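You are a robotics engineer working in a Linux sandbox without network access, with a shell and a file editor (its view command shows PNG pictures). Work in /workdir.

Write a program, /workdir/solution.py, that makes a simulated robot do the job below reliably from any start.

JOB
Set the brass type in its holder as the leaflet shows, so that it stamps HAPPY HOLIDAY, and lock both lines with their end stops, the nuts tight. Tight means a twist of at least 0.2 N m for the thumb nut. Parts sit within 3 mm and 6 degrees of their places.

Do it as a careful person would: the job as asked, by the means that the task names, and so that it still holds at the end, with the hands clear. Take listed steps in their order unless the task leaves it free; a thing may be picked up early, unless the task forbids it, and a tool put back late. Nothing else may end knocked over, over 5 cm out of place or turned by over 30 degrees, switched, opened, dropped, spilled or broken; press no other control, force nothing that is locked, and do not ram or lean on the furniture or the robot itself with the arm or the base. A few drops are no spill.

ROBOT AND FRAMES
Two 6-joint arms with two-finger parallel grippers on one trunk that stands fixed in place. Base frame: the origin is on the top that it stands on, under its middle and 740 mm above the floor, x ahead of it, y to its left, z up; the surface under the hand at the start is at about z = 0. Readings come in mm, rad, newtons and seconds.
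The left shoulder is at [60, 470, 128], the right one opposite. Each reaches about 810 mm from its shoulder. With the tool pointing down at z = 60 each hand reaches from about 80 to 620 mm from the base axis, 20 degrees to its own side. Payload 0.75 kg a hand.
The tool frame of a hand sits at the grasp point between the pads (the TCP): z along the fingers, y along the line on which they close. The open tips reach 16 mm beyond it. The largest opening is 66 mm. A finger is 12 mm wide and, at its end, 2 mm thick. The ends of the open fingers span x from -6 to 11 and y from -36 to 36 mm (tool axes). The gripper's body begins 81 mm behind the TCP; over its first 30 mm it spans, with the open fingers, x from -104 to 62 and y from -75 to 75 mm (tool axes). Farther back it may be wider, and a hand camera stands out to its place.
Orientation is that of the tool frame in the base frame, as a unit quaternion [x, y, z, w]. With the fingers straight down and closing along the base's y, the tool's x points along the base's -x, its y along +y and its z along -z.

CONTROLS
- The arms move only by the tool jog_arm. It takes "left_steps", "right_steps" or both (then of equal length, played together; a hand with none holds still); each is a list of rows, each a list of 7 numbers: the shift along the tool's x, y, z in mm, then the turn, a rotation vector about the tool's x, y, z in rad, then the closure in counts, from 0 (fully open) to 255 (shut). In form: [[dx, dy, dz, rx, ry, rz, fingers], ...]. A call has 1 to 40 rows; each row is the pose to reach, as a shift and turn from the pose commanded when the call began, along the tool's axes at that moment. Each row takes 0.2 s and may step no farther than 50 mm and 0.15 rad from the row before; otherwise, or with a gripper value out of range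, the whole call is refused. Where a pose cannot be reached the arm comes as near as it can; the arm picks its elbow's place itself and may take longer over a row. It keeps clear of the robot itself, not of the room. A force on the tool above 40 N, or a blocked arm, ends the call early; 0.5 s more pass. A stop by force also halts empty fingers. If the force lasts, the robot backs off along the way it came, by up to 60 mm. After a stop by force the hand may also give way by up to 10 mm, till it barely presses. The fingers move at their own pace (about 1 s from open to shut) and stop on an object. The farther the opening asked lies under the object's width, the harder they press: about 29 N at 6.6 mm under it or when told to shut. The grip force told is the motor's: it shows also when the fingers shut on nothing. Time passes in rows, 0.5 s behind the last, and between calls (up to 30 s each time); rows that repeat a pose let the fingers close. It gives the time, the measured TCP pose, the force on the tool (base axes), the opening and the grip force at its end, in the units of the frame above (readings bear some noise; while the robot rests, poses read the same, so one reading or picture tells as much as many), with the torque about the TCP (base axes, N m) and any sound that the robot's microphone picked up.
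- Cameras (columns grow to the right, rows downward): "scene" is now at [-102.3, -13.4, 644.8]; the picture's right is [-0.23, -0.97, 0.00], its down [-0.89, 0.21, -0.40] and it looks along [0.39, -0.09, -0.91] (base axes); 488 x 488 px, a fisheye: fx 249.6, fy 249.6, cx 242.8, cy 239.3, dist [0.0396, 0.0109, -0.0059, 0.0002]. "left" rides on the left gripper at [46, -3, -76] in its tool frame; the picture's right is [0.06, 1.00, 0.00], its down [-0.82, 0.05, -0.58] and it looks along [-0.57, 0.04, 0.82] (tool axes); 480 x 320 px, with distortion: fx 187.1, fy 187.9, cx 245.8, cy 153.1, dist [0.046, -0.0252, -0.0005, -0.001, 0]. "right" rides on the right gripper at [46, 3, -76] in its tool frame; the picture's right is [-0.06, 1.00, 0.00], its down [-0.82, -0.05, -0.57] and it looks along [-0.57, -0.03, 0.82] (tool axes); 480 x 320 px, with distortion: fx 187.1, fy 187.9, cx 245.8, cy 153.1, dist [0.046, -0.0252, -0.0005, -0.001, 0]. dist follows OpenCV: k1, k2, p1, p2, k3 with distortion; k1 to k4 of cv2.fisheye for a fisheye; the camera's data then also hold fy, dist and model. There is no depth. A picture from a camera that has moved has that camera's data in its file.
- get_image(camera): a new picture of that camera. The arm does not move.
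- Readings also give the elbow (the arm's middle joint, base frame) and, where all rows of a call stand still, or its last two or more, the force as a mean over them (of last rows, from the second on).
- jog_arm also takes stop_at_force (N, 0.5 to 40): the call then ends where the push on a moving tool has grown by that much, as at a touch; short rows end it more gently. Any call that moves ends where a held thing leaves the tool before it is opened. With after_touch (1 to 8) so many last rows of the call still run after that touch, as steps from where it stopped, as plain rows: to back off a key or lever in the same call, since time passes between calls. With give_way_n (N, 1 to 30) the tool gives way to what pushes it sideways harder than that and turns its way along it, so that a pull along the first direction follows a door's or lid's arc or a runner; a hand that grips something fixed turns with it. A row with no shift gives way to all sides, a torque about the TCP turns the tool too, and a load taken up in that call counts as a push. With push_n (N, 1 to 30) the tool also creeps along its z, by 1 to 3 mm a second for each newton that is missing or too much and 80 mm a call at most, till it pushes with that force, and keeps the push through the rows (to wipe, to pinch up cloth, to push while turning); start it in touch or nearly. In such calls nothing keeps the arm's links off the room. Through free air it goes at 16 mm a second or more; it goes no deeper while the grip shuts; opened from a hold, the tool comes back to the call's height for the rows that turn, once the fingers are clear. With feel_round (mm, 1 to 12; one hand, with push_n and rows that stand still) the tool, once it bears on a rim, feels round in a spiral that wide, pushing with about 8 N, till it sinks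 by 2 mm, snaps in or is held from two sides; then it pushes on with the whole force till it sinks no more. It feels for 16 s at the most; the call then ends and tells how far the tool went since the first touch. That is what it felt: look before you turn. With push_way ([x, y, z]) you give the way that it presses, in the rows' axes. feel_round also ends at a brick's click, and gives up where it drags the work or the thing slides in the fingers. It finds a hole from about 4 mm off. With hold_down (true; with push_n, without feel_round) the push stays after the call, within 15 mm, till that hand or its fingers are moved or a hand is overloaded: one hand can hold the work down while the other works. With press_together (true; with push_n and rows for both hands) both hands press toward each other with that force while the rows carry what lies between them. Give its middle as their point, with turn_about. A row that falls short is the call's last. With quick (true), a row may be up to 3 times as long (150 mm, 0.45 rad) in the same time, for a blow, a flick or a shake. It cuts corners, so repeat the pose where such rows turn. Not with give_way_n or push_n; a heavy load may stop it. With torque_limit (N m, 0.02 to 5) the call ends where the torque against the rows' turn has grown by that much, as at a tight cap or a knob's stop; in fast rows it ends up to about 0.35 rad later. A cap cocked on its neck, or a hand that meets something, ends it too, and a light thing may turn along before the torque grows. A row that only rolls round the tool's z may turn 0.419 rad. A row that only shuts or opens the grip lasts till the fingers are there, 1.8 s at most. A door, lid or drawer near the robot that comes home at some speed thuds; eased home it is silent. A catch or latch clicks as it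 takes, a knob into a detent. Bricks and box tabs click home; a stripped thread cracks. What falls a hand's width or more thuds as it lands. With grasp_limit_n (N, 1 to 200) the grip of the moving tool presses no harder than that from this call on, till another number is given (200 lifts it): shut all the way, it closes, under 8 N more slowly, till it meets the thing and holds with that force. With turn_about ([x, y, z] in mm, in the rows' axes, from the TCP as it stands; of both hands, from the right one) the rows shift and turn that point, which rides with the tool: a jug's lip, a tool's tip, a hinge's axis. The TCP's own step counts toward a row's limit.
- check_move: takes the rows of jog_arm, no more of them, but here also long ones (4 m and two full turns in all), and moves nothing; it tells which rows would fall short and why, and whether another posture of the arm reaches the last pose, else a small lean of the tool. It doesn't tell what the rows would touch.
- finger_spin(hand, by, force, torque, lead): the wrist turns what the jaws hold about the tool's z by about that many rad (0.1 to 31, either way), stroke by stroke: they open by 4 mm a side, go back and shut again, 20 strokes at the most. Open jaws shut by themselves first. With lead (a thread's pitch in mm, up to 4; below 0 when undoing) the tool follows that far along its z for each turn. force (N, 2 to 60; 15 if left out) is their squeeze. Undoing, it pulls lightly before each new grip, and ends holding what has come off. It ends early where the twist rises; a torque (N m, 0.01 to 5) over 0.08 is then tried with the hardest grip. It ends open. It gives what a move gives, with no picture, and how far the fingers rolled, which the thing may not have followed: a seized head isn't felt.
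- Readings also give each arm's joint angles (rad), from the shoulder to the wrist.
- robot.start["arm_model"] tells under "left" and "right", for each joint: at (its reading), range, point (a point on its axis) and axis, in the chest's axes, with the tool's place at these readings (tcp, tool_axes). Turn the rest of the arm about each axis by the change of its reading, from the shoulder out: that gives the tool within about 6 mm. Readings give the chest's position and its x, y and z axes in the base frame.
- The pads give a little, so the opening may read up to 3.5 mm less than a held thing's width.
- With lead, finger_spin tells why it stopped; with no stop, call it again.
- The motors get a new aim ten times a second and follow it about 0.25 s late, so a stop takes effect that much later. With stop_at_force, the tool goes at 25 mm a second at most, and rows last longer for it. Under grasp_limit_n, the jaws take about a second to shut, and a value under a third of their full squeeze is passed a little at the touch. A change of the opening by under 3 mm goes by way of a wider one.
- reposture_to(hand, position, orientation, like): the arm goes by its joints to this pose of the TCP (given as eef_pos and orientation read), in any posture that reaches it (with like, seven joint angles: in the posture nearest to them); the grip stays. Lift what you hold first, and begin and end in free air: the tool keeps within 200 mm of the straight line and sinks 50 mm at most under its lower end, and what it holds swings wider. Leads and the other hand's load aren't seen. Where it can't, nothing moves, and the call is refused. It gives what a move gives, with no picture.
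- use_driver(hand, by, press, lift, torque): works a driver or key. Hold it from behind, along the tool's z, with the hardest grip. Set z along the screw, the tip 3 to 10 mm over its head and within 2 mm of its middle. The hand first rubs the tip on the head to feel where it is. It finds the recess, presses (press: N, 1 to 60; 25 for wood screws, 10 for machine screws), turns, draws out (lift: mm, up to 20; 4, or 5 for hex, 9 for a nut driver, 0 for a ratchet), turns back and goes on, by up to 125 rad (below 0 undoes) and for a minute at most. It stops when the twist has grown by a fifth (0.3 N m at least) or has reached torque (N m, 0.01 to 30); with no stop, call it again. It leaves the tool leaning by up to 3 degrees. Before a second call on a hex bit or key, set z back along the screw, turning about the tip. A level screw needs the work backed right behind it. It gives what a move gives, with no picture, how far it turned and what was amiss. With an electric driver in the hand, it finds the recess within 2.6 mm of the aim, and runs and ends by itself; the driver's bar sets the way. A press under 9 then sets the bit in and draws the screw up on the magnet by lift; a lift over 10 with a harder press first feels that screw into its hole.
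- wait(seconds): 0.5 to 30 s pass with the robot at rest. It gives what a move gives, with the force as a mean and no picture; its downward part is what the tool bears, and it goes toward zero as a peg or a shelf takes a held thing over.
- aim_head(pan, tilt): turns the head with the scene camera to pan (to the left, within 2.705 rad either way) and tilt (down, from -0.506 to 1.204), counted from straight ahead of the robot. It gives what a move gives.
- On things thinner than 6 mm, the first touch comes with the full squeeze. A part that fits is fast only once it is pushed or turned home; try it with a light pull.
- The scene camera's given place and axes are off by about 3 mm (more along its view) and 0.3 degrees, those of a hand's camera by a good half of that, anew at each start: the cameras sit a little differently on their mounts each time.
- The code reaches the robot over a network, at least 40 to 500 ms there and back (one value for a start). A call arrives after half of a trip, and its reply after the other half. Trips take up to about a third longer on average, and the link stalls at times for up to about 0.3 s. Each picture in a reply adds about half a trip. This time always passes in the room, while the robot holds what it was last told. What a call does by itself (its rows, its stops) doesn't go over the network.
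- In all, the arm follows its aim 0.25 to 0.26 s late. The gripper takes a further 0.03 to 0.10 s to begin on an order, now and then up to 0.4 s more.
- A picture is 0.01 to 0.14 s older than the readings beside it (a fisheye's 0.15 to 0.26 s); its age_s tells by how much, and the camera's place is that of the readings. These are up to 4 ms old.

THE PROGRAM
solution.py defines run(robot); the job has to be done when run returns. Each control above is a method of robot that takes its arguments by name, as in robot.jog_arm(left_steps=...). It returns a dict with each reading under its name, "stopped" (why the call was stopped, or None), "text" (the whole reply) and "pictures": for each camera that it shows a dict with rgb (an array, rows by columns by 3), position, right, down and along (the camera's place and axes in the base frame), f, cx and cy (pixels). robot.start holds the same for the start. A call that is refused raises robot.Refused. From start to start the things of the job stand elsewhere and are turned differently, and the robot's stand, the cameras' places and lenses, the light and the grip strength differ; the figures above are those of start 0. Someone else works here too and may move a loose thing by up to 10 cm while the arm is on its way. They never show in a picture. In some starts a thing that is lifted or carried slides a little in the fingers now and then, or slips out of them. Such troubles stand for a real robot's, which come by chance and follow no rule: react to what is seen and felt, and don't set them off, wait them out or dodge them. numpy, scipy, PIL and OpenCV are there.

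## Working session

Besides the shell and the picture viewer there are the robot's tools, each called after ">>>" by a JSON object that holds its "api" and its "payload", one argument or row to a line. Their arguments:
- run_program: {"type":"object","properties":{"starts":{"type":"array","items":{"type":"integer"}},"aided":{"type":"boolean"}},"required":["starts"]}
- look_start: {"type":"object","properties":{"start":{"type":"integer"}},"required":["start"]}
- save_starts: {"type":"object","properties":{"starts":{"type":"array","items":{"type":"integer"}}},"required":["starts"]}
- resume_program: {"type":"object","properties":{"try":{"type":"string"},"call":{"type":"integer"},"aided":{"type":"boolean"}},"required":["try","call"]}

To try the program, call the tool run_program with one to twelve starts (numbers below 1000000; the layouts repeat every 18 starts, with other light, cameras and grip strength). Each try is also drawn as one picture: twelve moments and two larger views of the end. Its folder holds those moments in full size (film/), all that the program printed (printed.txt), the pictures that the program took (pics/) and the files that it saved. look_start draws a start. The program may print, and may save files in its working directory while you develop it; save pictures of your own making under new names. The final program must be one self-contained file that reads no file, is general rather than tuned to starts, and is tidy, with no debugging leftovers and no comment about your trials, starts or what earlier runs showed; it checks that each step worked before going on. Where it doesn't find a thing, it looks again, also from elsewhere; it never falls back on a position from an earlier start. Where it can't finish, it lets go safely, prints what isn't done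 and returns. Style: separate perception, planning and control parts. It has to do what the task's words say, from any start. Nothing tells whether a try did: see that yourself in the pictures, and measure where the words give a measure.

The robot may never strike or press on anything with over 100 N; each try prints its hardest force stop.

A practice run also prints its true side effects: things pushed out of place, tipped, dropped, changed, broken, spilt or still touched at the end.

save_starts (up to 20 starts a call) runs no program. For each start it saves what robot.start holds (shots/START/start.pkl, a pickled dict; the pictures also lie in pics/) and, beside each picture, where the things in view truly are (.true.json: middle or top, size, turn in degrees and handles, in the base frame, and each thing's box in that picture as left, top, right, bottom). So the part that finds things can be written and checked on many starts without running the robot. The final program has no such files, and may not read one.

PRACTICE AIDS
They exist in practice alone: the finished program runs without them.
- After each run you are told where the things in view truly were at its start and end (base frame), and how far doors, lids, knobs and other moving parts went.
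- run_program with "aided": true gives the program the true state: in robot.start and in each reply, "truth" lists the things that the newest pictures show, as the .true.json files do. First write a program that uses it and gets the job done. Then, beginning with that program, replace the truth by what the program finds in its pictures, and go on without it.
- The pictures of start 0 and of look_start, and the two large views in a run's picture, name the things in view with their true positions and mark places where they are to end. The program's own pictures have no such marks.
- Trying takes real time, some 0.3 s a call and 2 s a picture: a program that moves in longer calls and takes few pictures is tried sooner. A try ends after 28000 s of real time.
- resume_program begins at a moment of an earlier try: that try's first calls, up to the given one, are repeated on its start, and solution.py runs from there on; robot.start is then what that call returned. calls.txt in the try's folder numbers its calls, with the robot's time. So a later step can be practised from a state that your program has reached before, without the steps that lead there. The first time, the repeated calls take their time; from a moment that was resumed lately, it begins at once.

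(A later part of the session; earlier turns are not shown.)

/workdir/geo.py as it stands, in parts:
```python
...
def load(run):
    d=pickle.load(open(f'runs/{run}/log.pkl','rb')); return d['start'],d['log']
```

View /workdir/v/a.png

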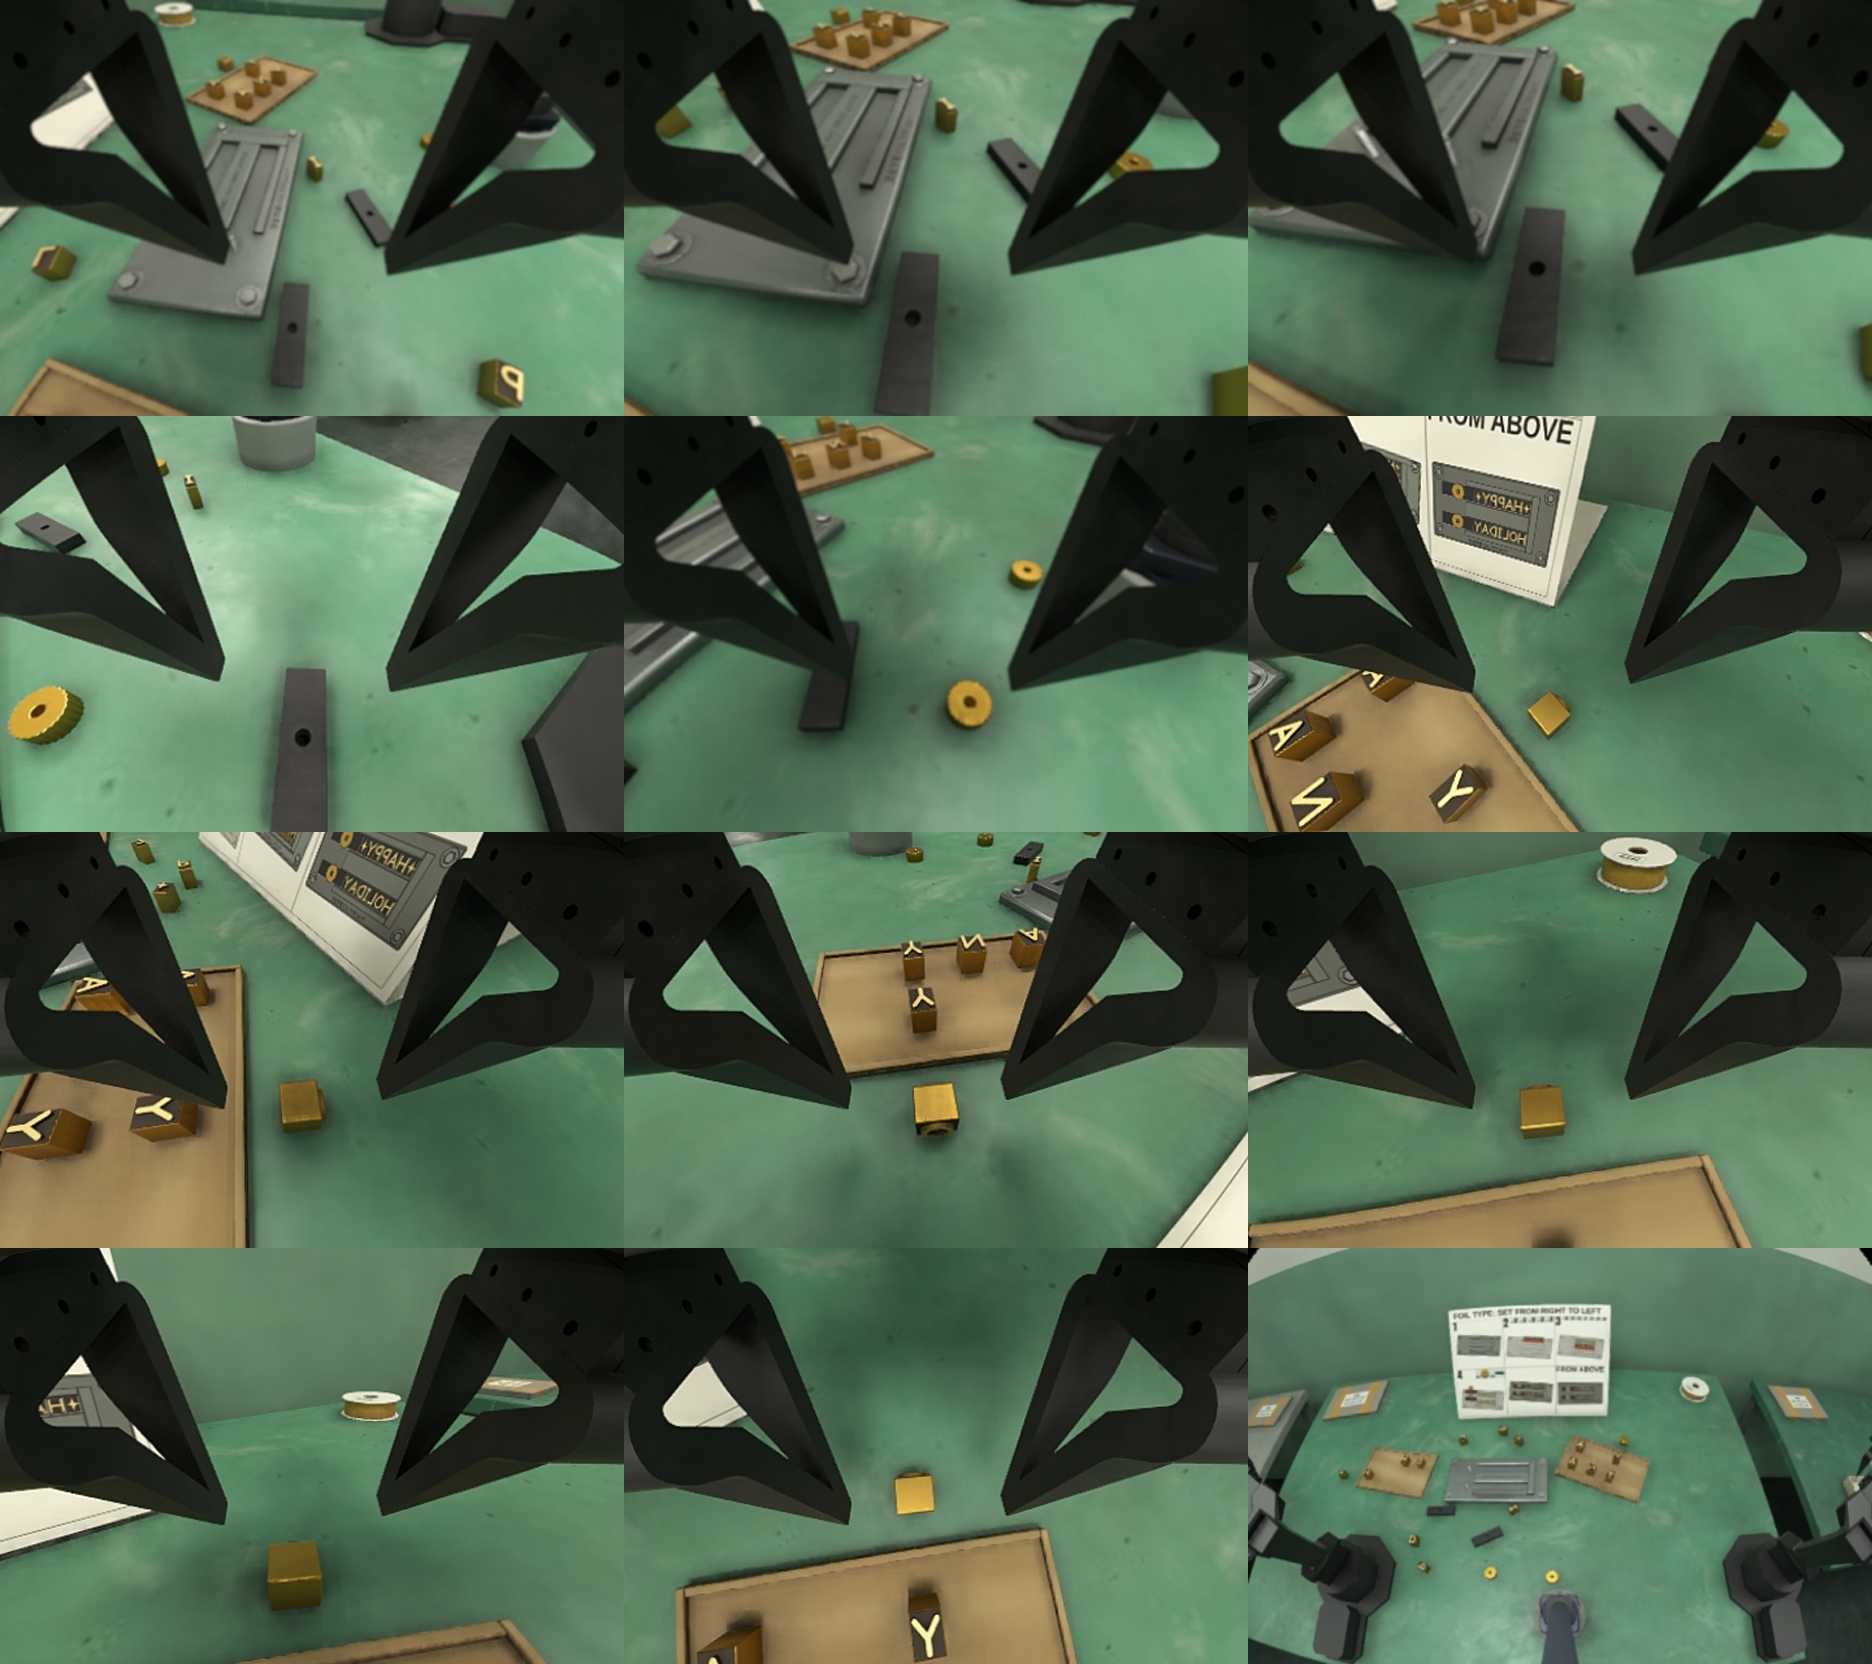

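```bash
cd /workdir && ls -la && cat geo.py kin.py
```

```text
total 46160
drwxr-xr-x  8 agent agent     4096 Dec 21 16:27 .
drwxr-xr-x 22 root  root      4096 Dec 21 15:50 ..
drwxr-xr-x  2 agent agent     4096 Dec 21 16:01 __pycache__
-rw-r--r--  1 agent agent     2500 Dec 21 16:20 cal.py
-rw-r--r--  1 agent agent 47104787 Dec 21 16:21 cal0.pkl
-rw-r--r--  1 agent agent    51836 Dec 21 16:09 det4.pkl
-rw-r--r--  1 agent agent     1837 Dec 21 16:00 explore.py
-rw-r--r--  1 agent agent     2006 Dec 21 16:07 geo.py
-rw-r--r--  1 agent agent     5963 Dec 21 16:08 gl.py
-rw-r--r--  1 agent agent     1448 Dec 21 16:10 kin.py
-rw-r--r--  1 agent agent      736 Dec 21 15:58 mont.py
drwxr-xr-x  2 agent agent     4096 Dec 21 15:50 pics
drwxr-xr-x  8 agent agent     4096 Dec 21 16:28 runs
drwxr-xr-x 20 agent agent     4096 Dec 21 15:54 shots
-rw-r--r--  1 agent agent     2431 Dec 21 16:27 solution.py
drwxr-xr-x  3 agent agent     4096 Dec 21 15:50 start0
-rw-r--r--  1 agent agent      379 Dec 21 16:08 t1.py
-rw-r--r--  1 agent agent     1228 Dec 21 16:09 t2.py
-rw-r--r--  1 agent agent     2988 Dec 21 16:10 t3.py
-rw-r--r--  1 agent agent      613 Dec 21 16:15 t4.py
-rw-r--r--  1 agent agent      983 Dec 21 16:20 t5.py
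-rw-r--r--  1 agent agent      352 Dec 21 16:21 t6.py
-rw-r--r--  1 agent agent     1170 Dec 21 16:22 t7.py
-rw-r--r--  1 agent agent      968 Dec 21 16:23 t8.py
-rw-r--r--  1 agent agent      863 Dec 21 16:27 t9.py
drwxr-xr-x  2 agent agent     4096 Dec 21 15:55 v
import numpy as np, cv2, pickle
from scipy.spatial.transform import Rotation as Rot
class Cam:
    def __init__(s, d):
        s.p=np.array(d['position'],float)
        R=np.array([d['right'],d['down'],d['along']],float).T
        U,_,V=np.linalg.svd(R); s.R=U@V
        s.f=np.array([d['f'],d.get('fy',d['f'])]); s.c=np.array([d['cx'],d['cy']]); s.k=np.array(d['dist']); s.fish=d['model']=='fisheye'
        s.rgb=d.get('rgb')
    def proj_c(s,Q):
        if s.fish:
            r=np.hypot(Q[...,0],Q[...,1])+1e-12; t=np.arctan2(r,Q[...,2]); t2=t*t
            td=t*(1+t2*(s.k[0]+t2*(s.k[1]+t2*(s.k[2]+t2*s.k[3]))))
            return Q[...,:2]*(td/r)[...,None]*s.f+s.c
        z=np.maximum(Q[...,2],1e-3); x=Q[...,0]/z; y=Q[...,1]/z; r2=x*x+y*y; bad=r2>3.0; r2=np.minimum(r2,3.0)
        k1,k2,p1,p2,k3=s.k; g=1+r2*(k1+r2*(k2+r2*k3))
        u=x*g+2*p1*x*y+p2*(r2+2*x*x); v=y*g+p1*(r2+2*y*y)+2*p2*x*y
        out=np.stack([u,v],-1)*s.f+s.c
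        out[bad]=-1000
        return out
    def proj(s,P): return s.proj_c((np.asarray(P,float)-s.p)@s.R)
    def ray_c(s,uv):
        uv=np.asarray(uv,float).reshape(-1,1,2); K=np.array([[s.f[0],0,s.c[0]],[0,s.f[1],s.c[1]],[0,0,1]])
        n=(cv2.fisheye.undistortPoints(uv,K,s.k) if s.fish else cv2.undistortPointsIter(uv,K,s.k,None,None,(3,30,1e-6))).reshape(-1,2)
        return np.c_[n,np.ones(len(n))]
    def onplane(s,uv,z):
        d=s.ray_c(uv)@s.R.T
        return s.p+d*((z-s.p[2])/d[:,2])[:,None]
    def rect(s,cx,cy,z,yaw,w,h,res,img=None):
        """top view; picture's right = direction yaw, up = yaw+90"""
        a=(np.arange(int(w/res))+.5)*res-w/2; b=h/2-(np.arange(int(h/res))+.5)*res
        A,B=np.meshgrid(a,b); c,sn=np.cos(yaw),np.sin(yaw)
        P=np.stack([cx+c*A-sn*B,cy+sn*A+c*B,np.full_like(A,z)],-1)
        uv=s.proj(P).astype(np.float32)
        return cv2.remap(s.rgb if img is None else img,uv[...,0],uv[...,1],cv2.INTER_CUBIC)
def load(run):
    d=pickle.load(open(f'runs/{run}/log.pkl','rb')); return d['start'],d['log']
from geo import *
IDX=[0,1,3,4,5,6]
def rotm(ax,a):
    K=np.array([[0,-ax[2],ax[1]],[ax[2],0,-ax[0]],[-ax[1],ax[0],0]]); return np.eye(3)+np.sin(a)*K+(1-np.cos(a))*K@K
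class Kin:
    def __init__(s,start,side):
        m=start['arm_model'][side]; ch=np.array(start['chest position'])
        s.at=np.array(m['at'])[IDX]; s.pt=np.array(m['point'])[IDX]+[0,0,128.]; s.ax=np.array(m['axis'])[IDX]; s.ax/=np.linalg.norm(s.ax,axis=1)[:,None]
        s.tcp=np.array(m['tcp'])+[0,0,128.]; U,_,V=np.linalg.svd(np.array(m['tool_axes']).T); s.R0=U@V
    def fk(s,q,full=False):
        R=np.eye(3); t=np.zeros(3); pts=[]; axs=[]
        for i in range(6):
            pts.append(R@s.pt[i]+t); axs.append(R@s.ax[i])
            Ri=rotm(s.ax[i],q[i]-s.at[i]); t=t+R@(s.pt[i]-Ri@s.pt[i]); R=R@Ri
        out=(R@s.tcp+t,R@s.R0)
        return out+(np.array(pts),np.array(axs)) if full else out
    def jac(s,q):
        p,R,pts,axs=s.fk(q,True); return np.vstack([np.cross(axs,p-pts).T,axs.T])
    def ik(s,p,R,q):
        q=np.array(q,float)
        for _ in range(30):
            p0,R0=s.fk(q); e=np.r_[p-p0,Rot.from_matrix(R@R0.T).as_rotvec()]
            dq=np.linalg.solve(s.jac(q),e); q+=dq*min(1,.5/np.abs(dq).max())
            if np.abs(dq).max()<1e-6: break
        return q
def Q(rep,side): return np.array(rep[side+'_joint angles'])[IDX]
def pose(rep,side): return np.array(rep[side+'_eef_pos']),Rot.from_quat(rep[side+'_orientation']).as_matrix()
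```

```bash
cd /workdir && cat gl.py cal.py explore.py solution.py mont.py
```

```text
from geo import *
def arc(cx,cy,rx,ry,a0,a1,n=14):
    t=np.radians(np.linspace(a0,a1,n)); return list(zip(cx+rx*np.cos(t),cy+ry*np.sin(t)))
WID=dict(H=17,A=18,P=15,Y=16,O=18,L=14,I=10,D=17,E=15,N=17,S=14)
def strokes(h=8.0,q=None):
    w={k:v/2-2.6 for k,v in WID.items()}
    if q: w.update(q)
    g={}
    a=w['H']; g['H']=[[(-a,-h),(-a,h)],[(a,-h),(a,h)],[(-a,0),(a,0)]]
    a=w['A']; g['A']=[[(-a,-h),(0,h),(a,-h)],[(-a*.68,-.36*h),(a*.68,-.36*h)]]
    a=w['P']; g['P']=[[(a,-h),(a,h)]+arc(-a+4.5,h-4.5,4.5,4.5,90,270)+[(a,h-9)]]
    a=w['Y']; g['Y']=[[(-a,h),(0,0),(a,h)],[(0,0),(0,-h)]]
    a=w['O']; g['O']=[arc(0,0,a,h,0,360,33)]
    a=w['L']; g['L']=[[(a,h),(a,-h),(-a,-h)]]
    a=w['I']; g['I']=[[(0,h),(0,-h)],[(-a,h),(a,h)],[(-a,-h),(a,-h)]]
    a=w['D']; g['D']=[[(a,-h),(a,h)]+arc(-a+7.5,0,7.5,h,90,270,19)+[(a,-h)]]
    a=w['E']; g['E']=[[(-a,h),(a,h),(a,-h),(-a,-h)],[(a,0),(-a*.6,0)]]
    a=w['N']; g['N']=[[(a,-h),(a,h),(-a,-h),(-a,h)]]
    return g
RES=0.1
def draw(k,g=None,sw=2.8):
    g=g or strokes(); im=np.zeros((321,321),np.uint8)
    f=lambda pts:np.round((np.array(pts)*[1,-1]/RES+160)*16).astype(np.int32)
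    if k=='S':
        cv2.fillPoly(im,[f([(0,9),(1.7,2),(6,0),(1.7,-2),(0,-9),(-1.7,-2),(-6,0),(-1.7,2)])],255,cv2.LINE_8,4)
    else:
        cv2.polylines(im,[f(s) for s in g[k]],False,255,int(round(sw/RES)),cv2.LINE_8,4)
    return im.astype(np.float32)/255
IM={k:draw(k) for k in WID}
_bl={}
def blurred(k,sig):
    sig=round(sig*10)/10
    if (k,sig) not in _bl: _bl[k,sig]=cv2.GaussianBlur(IM[k],(0,0),sig/RES)
    return _bl[k,sig]
def samp(im,uv):
    uv=uv.astype(np.float32); sh=uv.shape[:-1]; n=uv[...,0].size; m=-(-n//512)*512
    b=np.zeros((m,2),np.float32); b[:n]=uv.reshape(-1,2)
    o=cv2.remap(im,b.reshape(-1,512,2),None,cv2.INTER_LINEAR,borderMode=cv2.BORDER_REPLICATE)
    return o.reshape((m,)+im.shape[2:])[:n].reshape(sh+im.shape[2:])
def tval(k,xy,sig): return samp(blurred(k,sig),xy*[1,-1]/RES+160)
STEP=0.9; HALF=15
_g=np.arange(-HALF,HALF+1)*STEP; GX,GY=np.meshgrid(_g,_g); DISC=GX**2+GY**2<13.6**2
def bank():
    T,M,lab=[],[],[]
    for k in WID:
        for a in range(0,180 if k in 'HOISN' else 360,10):
            c,s=np.cos(np.radians(a)),np.sin(np.radians(a))
            xy=np.stack([c*GX[DISC]+s*GY[DISC],-s*GX[DISC]+c*GY[DISC]],-1)
            m=((abs(xy[:,0])<WID[k]/2+0.2)&(abs(xy[:,1])<11)).astype(np.float32)
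            t=tval(k,xy,0.8); t=(t-(t*m).sum()/m.sum())*m; T.append(t/np.linalg.norm(t)); M.append(m); lab.append((k,np.radians(a)))
    return np.array(T,np.float32),np.array(M),lab
BT,BM,BL=bank()
def gray(rgb): return (rgb[...,0].astype(np.float32)+rgb[...,1])/2
def candidates(cam,z=25,rng=260):
    g=gray(cam.rgb); f=cam.rgb.astype(np.float32)
    yel=(g-f[...,2])/(g+20)
    op=cv2.morphologyEx(g,cv2.MORPH_OPEN,cv2.getStructuringElement(cv2.MORPH_ELLIPSE,(11,11)))
    m=((g-op>45)&(g>1.7*op)&(yel>0.08)&(f[...,0]>0.85*f[...,1])).astype(np.uint8)
    n,lab,st,ce=cv2.connectedComponentsWithStats(cv2.dilate(m,np.ones((3,3),np.uint8)))
    out=[]
    for i in range(1,n):
        ys,xs=np.nonzero((lab==i)&(m>0))
        if len(xs)<10: continue
        P=cam.onplane(np.c_[xs,ys],z)
        if np.any((P-cam.p)@cam.R[:,2]<=0): continue
        c=cv2.minAreaRect(P[:,:2].astype(np.float32))
        if not 10<max(c[1])<34: continue
        p=np.array([*c[0],z])
        if np.linalg.norm(p-cam.p)<rng and (cam.p[2]-z)/np.linalg.norm(p-cam.p)>0.45: out.append(p)
    return out
def classify(cam,g,p,n=4):
    a=np.arange(-HALF-n,HALF+n+1)*STEP; X,Y=np.meshgrid(a,a)
    patch=samp(g,cam.proj(np.stack([p[0]+X,p[1]+Y,np.full_like(X,p[2])],-1)))
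    W=np.lib.stride_tricks.sliding_window_view(patch-patch.mean(),DISC.shape)[:,:,DISC].reshape(-1,DISC.sum())
    s1=W@BM.T; s2=(W*W)@BM.T; sc=(W@BT.T)/np.sqrt(np.maximum(s2-s1*s1/BM.sum(1),1))
    best=sc.max(0); res=[]; seen=set()
    for j in np.argsort(-best):
        if BL[j][0] in seen: continue
        seen.add(BL[j][0]); i=sc[:,j].argmax()
        res.append((best[j],BL[j][0],p+np.array([i%(2*n+1)-n,i//(2*n+1)-n,0])*STEP,BL[j][1]))
        if len(res)==3: break
    return res
def rz(a): return np.array([[np.cos(a),-np.sin(a),0],[np.sin(a),np.cos(a),0],[0,0,1]])
def refine(cam,g,k,p,R,tilt=False,iters=12):
    """glyph pose; free: position (3), yaw, optionally tilt"""
    X,Y=np.meshgrid(np.linspace(-WID[k]/2+.6,WID[k]/2-.6,2*WID[k]),np.linspace(-10.3,10.3,42)); xy=np.stack([X.ravel(),Y.ravel()],-1)
    d=np.linalg.norm(p-cam.p); t=tval(k,xy,max(.3,0.65*d/cam.f[0]))
    B=np.c_[t,np.ones_like(t),t*xy[:,0],t*xy[:,1]]; Q=np.linalg.qr(B)[0]
    gx=cv2.Sobel(g,cv2.CV_32F,1,0,ksize=1)/2; gy=cv2.Sobel(g,cv2.CV_32F,0,1,ksize=1)/2; G=np.dstack([g,gx,gy])
    p=p.copy(); L=np.c_[xy,np.zeros(len(xy))]
    for it in range(iters):
        r=L@R.T; P=p+r; uv=cam.proj(P); v=samp(G,uv)
        J3=np.stack([((cam.proj(P+e*.05)-uv)*v[:,1:]).sum(1)/.05 for e in np.eye(3)],1)
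        Jr=np.cross(r,J3)
        J=np.c_[J3,Jr if tilt else Jr@R[:,2]]
        I=v[:,0].astype(float); J=J-Q@(Q.T@J); I0=I-I.mean(); Ip=Q@(Q.T@I0); e=I0-Ip
        lam=(e@e)/(Ip@Ip); 
        J0=np.c_[J3,Jr if tilt else Jr@R[:,2]]
        H=J.T@J; dx=-np.linalg.solve(H+1e-4*np.diag(np.diag(H))+1e-6*np.eye(len(H)),J.T@e-lam*(J0.T@Ip))
        dx*=min(1,6/np.linalg.norm(dx[:3]))
        p+=dx[:3]; R=Rot.from_rotvec(dx[3:] if tilt else R[:,2]*dx[3]).as_matrix()@R
        if np.abs(dx[:3]).max()<.02: break
    sc=np.corrcoef(I,t)[0,1]
    inside=uv.min()>1 and uv[:,0].max()<g.shape[1]-2 and uv[:,1].max()<g.shape[0]-2
    return dict(k=k,p=p,R=R,score=sc if inside else 0,yaw=np.arctan2(R[1,0],R[0,0]))
def detect(cam,rng=260):
    g=gray(cam.rgb); out=[]
    for p in candidates(cam,rng=rng):
        cl=classify(cam,g,p)
        fits=[refine(cam,g,k,q,rz(a)) for s,k,q,a in cl if s>0.4 and s>cl[0][0]-0.15]
        if fits:
            f=max(fits,key=lambda f:f['score'])
            if f['score']>0.6: out.append(f)
    return out
from kin import *
from gl import *
from scipy.optimize import least_squares
np.set_printoptions(suppress=True,linewidth=170,precision=2)
def mount(st,side):
    k=Kin(st,side); c=Cam(st['pictures'][side]); return k.R0.T@(c.p-k.tcp),k.R0.T@c.R
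def qcam(k,mt,e):
    c=Cam(e['pic']); R=c.R@mt[1].T; return k.ik(c.p-R@mt[0],R,Q(e['rep'],e['side']))
def truecam(k,mt,e,x):
    p,R=k.fk(e['q']+np.radians(x[:6])); c=Cam(e['pic']); c.p=p+R@(mt[0]+x[6:9]); c.R=R@mt[1]@Rot.from_rotvec(np.radians(x[9:12])).as_matrix(); return c
if __name__=='__main__':
    st,L=load('004_start0'); P=[e for e in L if e['kind']=='pic']; D=pickle.load(open('det4.pkl','rb'))
    _,L=load('005_start0'); P5=[e for e in L if e['kind']=='pic']; D+=[detect(Cam(e['pic'])) for e in P5]; P+=P5
    T=[(t['name'].split()[-1].upper().replace('TYPE','S'),np.array(t['centre'][:2]+[t['foot_top_z'][1]]),t['yaw']) for t in st['truth'] if 'brass' in t['name']]
    T+=[('E',np.array([284,232,28.]),-90),('N',np.array([206.5,-169,28.]),-91)]
    X={}; OBS=[]
    for side in('left','right'):
        k=Kin(st,side); mt=mount(st,side); obs=[]
        for i,(e,d) in enumerate(zip(P,D)):
            if e['side']!=side: continue
            c=Cam(e['pic']); e['q']=qcam(k,mt,e)
            for f in d:
                if f['score']<.88 or (f['k']=='D' and 20<i<75): continue
                js=[j for j,t in enumerate(T) if t[0]==f['k'] and np.linalg.norm(t[1][:2]-f['p'][:2])<30]
                if js: obs.append((i,js[0],c.proj(f['p']),c.R.T@f['R'][:,0]))
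        def res(x):
            out=[]; lm=x[12:].reshape(-1,3); cache={}
            for i,j,uv,ax in obs:
                if i not in cache: cache[i]=truecam(k,mt,P[i],x)
                c=cache[i]; r=c.proj(T[j][1]+[lm[j,0],lm[j,1],0])-uv; a=c.R@ax; dy=(np.degrees(np.arctan2(a[1],a[0]))-T[j][2]-lm[j,2]+90)%180-90
                out+=[r[0]/.3,r[1]/.3,dy/2.]
            w=np.array([[.3,.3,.3] if t[0] not in 'EN' else [20,20,10] for t in T])
            return np.r_[out,x[:6]/5,x[6:9]/1.5,x[9:12]/.2,(lm/w).ravel()]
        r=least_squares(res,np.zeros(12+3*len(T)),loss='soft_l1'); X[side]=r.x[:12]
        print(side,len(obs),np.sqrt(np.mean(res(r.x)[:3*len(obs)].reshape(-1,3)**2,0))*[.3,.3,2],r.x[:12])
        for e in P:
            if e['side']==side: e['cam']=truecam(k,mt,e,r.x)
        lm=r.x[12:].reshape(-1,3)
        OBS+=[(i,T[j][0],T[j][1]+[lm[j,0],lm[j,1],0],np.radians(T[j][2]+lm[j,2])) for i,j,uv,ax in obs]
    pickle.dump((P,OBS,X),open('cal0.pkl','wb'))
import numpy as np, os, sys, pickle
from scipy.spatial.transform import Rotation as Rot

def down(yaw=0.0, pitch=0.0):
    return Rot.from_euler('z', yaw, degrees=True).as_matrix() @ Rot.from_euler('y', pitch, degrees=True).as_matrix() @ np.diag([-1.,1,-1])
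LOG=[]
class Arm:
    def __init__(s, robot, side):
        s.r, s.side = robot, side
        s.p = np.array(robot.start[side+'_eef_pos'], float)
        s.R = Rot.from_quat(robot.start[side+'_orientation']).as_matrix()
        s.g = 0; s.rep = robot.start
    def go(s, p, R, hold=2, quiet=True, **kw):
        d = s.R.T @ (np.array(p, float)-s.p); w = Rot.from_matrix(s.R.T @ R).as_rotvec()
        n = int(max(1, np.ceil(np.linalg.norm(d)/30), np.ceil(np.linalg.norm(w)/0.12)))
        rows = [[*(d*k/n), *(w*k/n), s.g] for k in range(1, n+1)]
        rows += [rows[-1]]*hold
        rep = s.r.jog_arm(**{s.side+'_steps': [[float(x) for x in r] for r in rows]}, **kw)
        s.p, s.R = np.array(p, float), R
        m = np.array(rep[s.side+'_eef_pos']); Rm = Rot.from_quat(rep[s.side+'_orientation']).as_matrix()
        if not quiet or rep['stopped'] or np.linalg.norm(m-s.p)>12:
            print(s.side, 'cmd', s.p, 'err', (m-s.p).round(1), np.degrees(Rot.from_matrix(Rm @ R.T).as_rotvec()).round(1), rep['stopped'], rep[s.side+'_contact_force'], rep['time_s'])
        s.rep = rep
        LOG.append(dict(kind='move', side=s.side, p=s.p.copy(), R=s.R.copy(), rep={k:v for k,v in rep.items() if k not in('truth',)}))
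        return rep
    def pic(s, tag=''):
        rep = s.r.get_image(camera=s.side)
        LOG.append(dict(kind='pic', side=s.side, tag=tag, pic=rep['pictures'][s.side], rep={k:v for k,v in s.rep.items() if k not in('truth','pictures')}, truth=rep.get('truth')))
def save(robot):
    pickle.dump(dict(start=robot.start, log=LOG), open('log.pkl','wb'))
import sys; sys.path.insert(0,'/workdir')
from explore import *
np.set_printoptions(suppress=True,linewidth=190,precision=1,sign=' ',floatmode='fixed')
def run(robot):
    L, R = Arm(robot,'left'), Arm(robot,'right')
    def repo(A,p,D,**kw):
        t0=A.rep['time_s']
        A.rep=robot.reposture_to(hand=A.side,position=[float(x) for x in p],orientation=[float(x) for x in Rot.from_matrix(D).as_quat()],**kw)
        A.p=np.array(p,float); A.R=D
        print('repo',A.side,np.array(A.rep[A.side+'_eef_pos'])-p,A.rep['time_s'],A.rep[A.side+'_joint angles'],A.rep['text'][:150].split('time_s')[0])
    repo(L,L.p,down(0),like=robot.start['left_joint angles'])
    repo(R,R.p,down(0),like=robot.start['right_joint angles'])
    repo(R,[150,-650,250],down(-60)); repo(L,[150,650,250],down(60))
    robot.aim_head(pan=0,tilt=1.0); LOG.append(dict(kind='scene',pic=robot.get_image(camera='scene')['pictures']['scene']))
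    repo(L,[250,300,150],down(-60))
    def chk(A,p,D):
        d=A.R.T@(np.array(p,float)-A.p); w=Rot.from_matrix(A.R.T@D).as_rotvec()
        r=robot.check_move(**{A.side+'_steps':[[*map(float,d),*map(float,w),0]]}); print('check',p,{k:v for k,v in r.items() if k not in('pictures','truth')})
    chk(L,[250,200,30],down(-60)); chk(L,[75,0,20],down(-60)); chk(L,[600,-100,20],down(-60))
    T=robot.start['truth']
    for t in T:
        if t['name']=='end stop':
            x,y=t['centre'][:2]; yaw=(t['yaw']+150)%180-150
            c,s=np.cos(np.radians(yaw)),np.sin(np.radians(yaw))
            if y<100: continue
            for z,b in((130,0),(55,15),(35,0)):
                L.go([x+b*c,y+b*s,z],down(yaw),hold=3); L.pic('stop')
            L.go([x,y,120],down(-60))
    for p,yaw in(([150,330,110],-30),([120,150,70],-70),([330,400,130],0),([380,220,130],-60),([330,120,100],-90),([330,150,110],0)):
        L.go(p,down(yaw),hold=3); L.pic('view')
    L.go([250,400,200],down(0))
    repo(R,[300,-200,150],down(30))
    o=[t for t in T if t['name'].endswith(' o')][0]['centre']
    for yaw,pitch,z in((30,0,110),(65,0,60),(155,0,60),(-25,0,60),(-25,-30,70),(-25,25,70)):
        R.go([o[0],o[1],z],down(yaw,pitch),hold=3) if abs(yaw-np.degrees(np.arctan2(-R.R[1,0],-R.R[0,0])))<170 else (R.go([o[0],o[1],z],down(65)),R.go([o[0],o[1],z],down(yaw,pitch),hold=3))
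        R.pic('o')
    for p,yaw in(([330,-100,130],30),([300,30,110],70)):
        R.go(p,down(yaw),hold=3); R.pic('view')
    save(robot)
import sys, cv2, numpy as np
# usage: mont.py out cols scale [flip] files...
out, cols, sc = sys.argv[1], int(sys.argv[2]), float(sys.argv[3]); fs = sys.argv[4:]
flip = fs[0]=='flip'
if flip: fs=fs[1:]
ims=[]
for f in fs:
    im=cv2.imread(f)
    if flip: im=im[::-1,::-1].copy()
    im=cv2.resize(im,None,fx=sc,fy=sc,interpolation=cv2.INTER_CUBIC if sc>1 else cv2.INTER_AREA)
    cv2.putText(im,f.split('/')[-1][:-4],(5,20),0,0.6,(0,0,255),2); ims.append(im)
H=max(i.shape[0] for i in ims); W=max(i.shape[1] for i in ims)
ims=[np.pad(i,((0,H-i.shape[0]),(0,W-i.shape[1]),(0,0))) for i in ims]
while len(ims)%cols: ims.append(np.zeros_like(ims[0]))
cv2.imwrite(out,np.vstack([np.hstack(ims[i:i+cols]) for i in range(0,len(ims),cols)]))
```

View /workdir/start0/pics/000_scene.png

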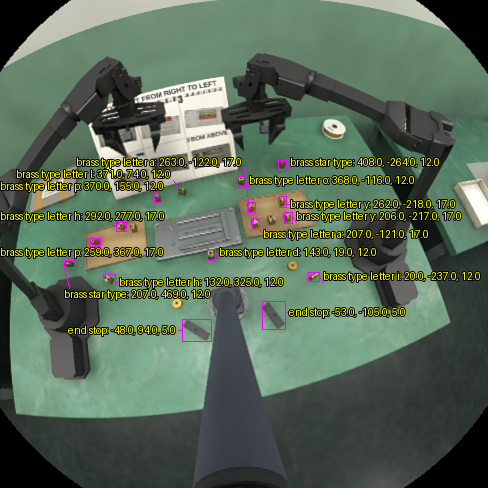

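```bash
cd /workdir && ls v runs runs/006_start4 runs/006_start4/pics shots/0 shots/0/pics && python3 -c "
import pickle,json
for s in range(18):
    st=pickle.load(open(f'shots/{s}/start.pkl','rb'))
    T={}
    for c in ('scene','left','right'):
        import glob
        for f in glob.glob(f'shots/{s}/pics/*{c}.true.json'):
            d=json.load(open(f))
            if s==0 and c=='scene': print(json.dumps(d)[:1500])
"
```

```text
runs:
002_start4
003_start0
004_start0
005_start0
006_start4
006_start9

runs/006_start4:
calls.txt
film
film.png
log.pkl
pics
printed.txt
solution.py

runs/006_start4/pics:
000_left.json
000_left.png
000_right.json
000_right.png
000_scene.json
000_scene.png
007_scene.json
007_scene.png
014_left.json
014_left.png
016_left.json
016_left.png
018_left.json
018_left.png
022_left.json
022_left.png
024_left.json
024_left.png
027_left.json
027_left.png
030_left.json
030_left.png
033_left.json
033_left.png
035_left.json
035_left.png
038_left.json
038_left.png
040_left.json
040_left.png
043_left.json
043_left.png
048_right.json
048_right.png
051_right.json
051_right.png
053_right.json
053_right.png
057_right.json
057_right.png
060_right.json
060_right.png
062_right.json
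062_right.png
065_right.json
065_right.png
067_right.json
067_right.png

shots/0:
pics
start.pkl

shots/0/pics:
000_left.json
000_left.png
000_left.true.json
000_right.json
000_right.png
000_right.true.json
000_scene.json
000_scene.png
000_scene.true.json

v:
a.png
b.png
g0.png
g1.png
g2.png
{"time_s": 0.0, "things": [{"name": "brass star type", "centre": [408.0, -264.0, 12.0], "size": [14.0, 22.0, 23.0], "yaw": -48.0, "tilt": 0, "foot_top_z": [0.0, 23.0], "box": [278, 160, 286, 169]}, {"name": "brass type letter h", "centre": [292.0, 277.0, 17.0], "size": [17.0, 22.0, 23.0], "yaw": -44.0, "tilt": 0, "foot_top_z": [5.0, 28.0], "box": [116, 222, 126, 231]}, {"name": "brass type letter a", "centre": [207.0, -121.0, 17.0], "size": [18.0, 22.0, 23.0], "yaw": -91.0, "tilt": 0, "foot_top_z": [5.0, 28.0], "box": [252, 218, 259, 229]}, {"name": "brass type letter p", "centre": [259.0, 367.0, 17.0], "size": [15.0, 22.0, 23.0], "yaw": -12.0, "tilt": 0, "foot_top_z": [5.0, 28.0], "box": [90, 238, 100, 246]}, {"name": "brass type letter p", "centre": [370.0, 155.0, 12.0], "size": [15.0, 22.0, 23.0], "yaw": -92.0, "tilt": 0, "foot_top_z": [0.0, 23.0], "box": [154, 193, 161, 202]}, {"name": "brass type letter y", "centre": [206.0, -217.0, 17.0], "size": [16.0, 22.0, 23.0], "yaw": -91.0, "tilt": 0, "foot_top_z": [5.0, 28.0], "box": [284, 212, 292, 223]}, {"name": "brass star type", "centre": [207.0, 469.0, 12.0], "size": [14.0, 22.0, 23.0], "yaw": 166.0, "tilt": 0, "foot_top_z": [0.0, 23.0], "box": [64, 260, 75, 267]}, {"name": "brass type letter h", "centre": [132.0, 325.0, 12.0], "size": [17.0, 22.0, 23.0], "yaw": 146.0, "tilt": 0, "foot_top_z": [0.0, 23.0], "box": [103, 274, 115, 285]}, {"name": "brass type letter o", "centre": [368.0, -116.0, 12.0], "size": [18.0, 22.0, 23.
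```

```bash
cd /workdir && python3 mont.py v/a.png 2 2 runs/006_start4/pics/007_scene.png runs/006_start9/pics/007_scene.png && ls runs/005_start0/pics/*.png | head -40
```

```text
runs/005_start0/pics/000_left.png
runs/005_start0/pics/000_right.png
runs/005_start0/pics/000_scene.png
runs/005_start0/pics/084_left.png
runs/005_start0/pics/086_left.png
runs/005_start0/pics/088_left.png
runs/005_start0/pics/090_left.png
runs/005_start0/pics/094_left.png
runs/005_start0/pics/096_left.png
runs/005_start0/pics/099_left.png
runs/005_start0/pics/101_left.png
runs/005_start0/pics/103_left.png
runs/005_start0/pics/106_left.png
runs/005_start0/pics/108_left.png
runs/005_start0/pics/110_left.png
runs/005_start0/pics/113_left.png
runs/005_start0/pics/115_left.png
runs/005_start0/pics/117_left.png
runs/005_start0/pics/120_left.png
runs/005_start0/pics/122_left.png
runs/005_start0/pics/124_left.png
runs/005_start0/pics/127_left.png
runs/005_start0/pics/129_left.png
runs/005_start0/pics/131_left.png
runs/005_start0/pics/134_left.png
runs/005_start0/pics/136_left.png
runs/005_start0/pics/138_left.png
runs/005_start0/pics/141_left.png
runs/005_start0/pics/143_left.png
```

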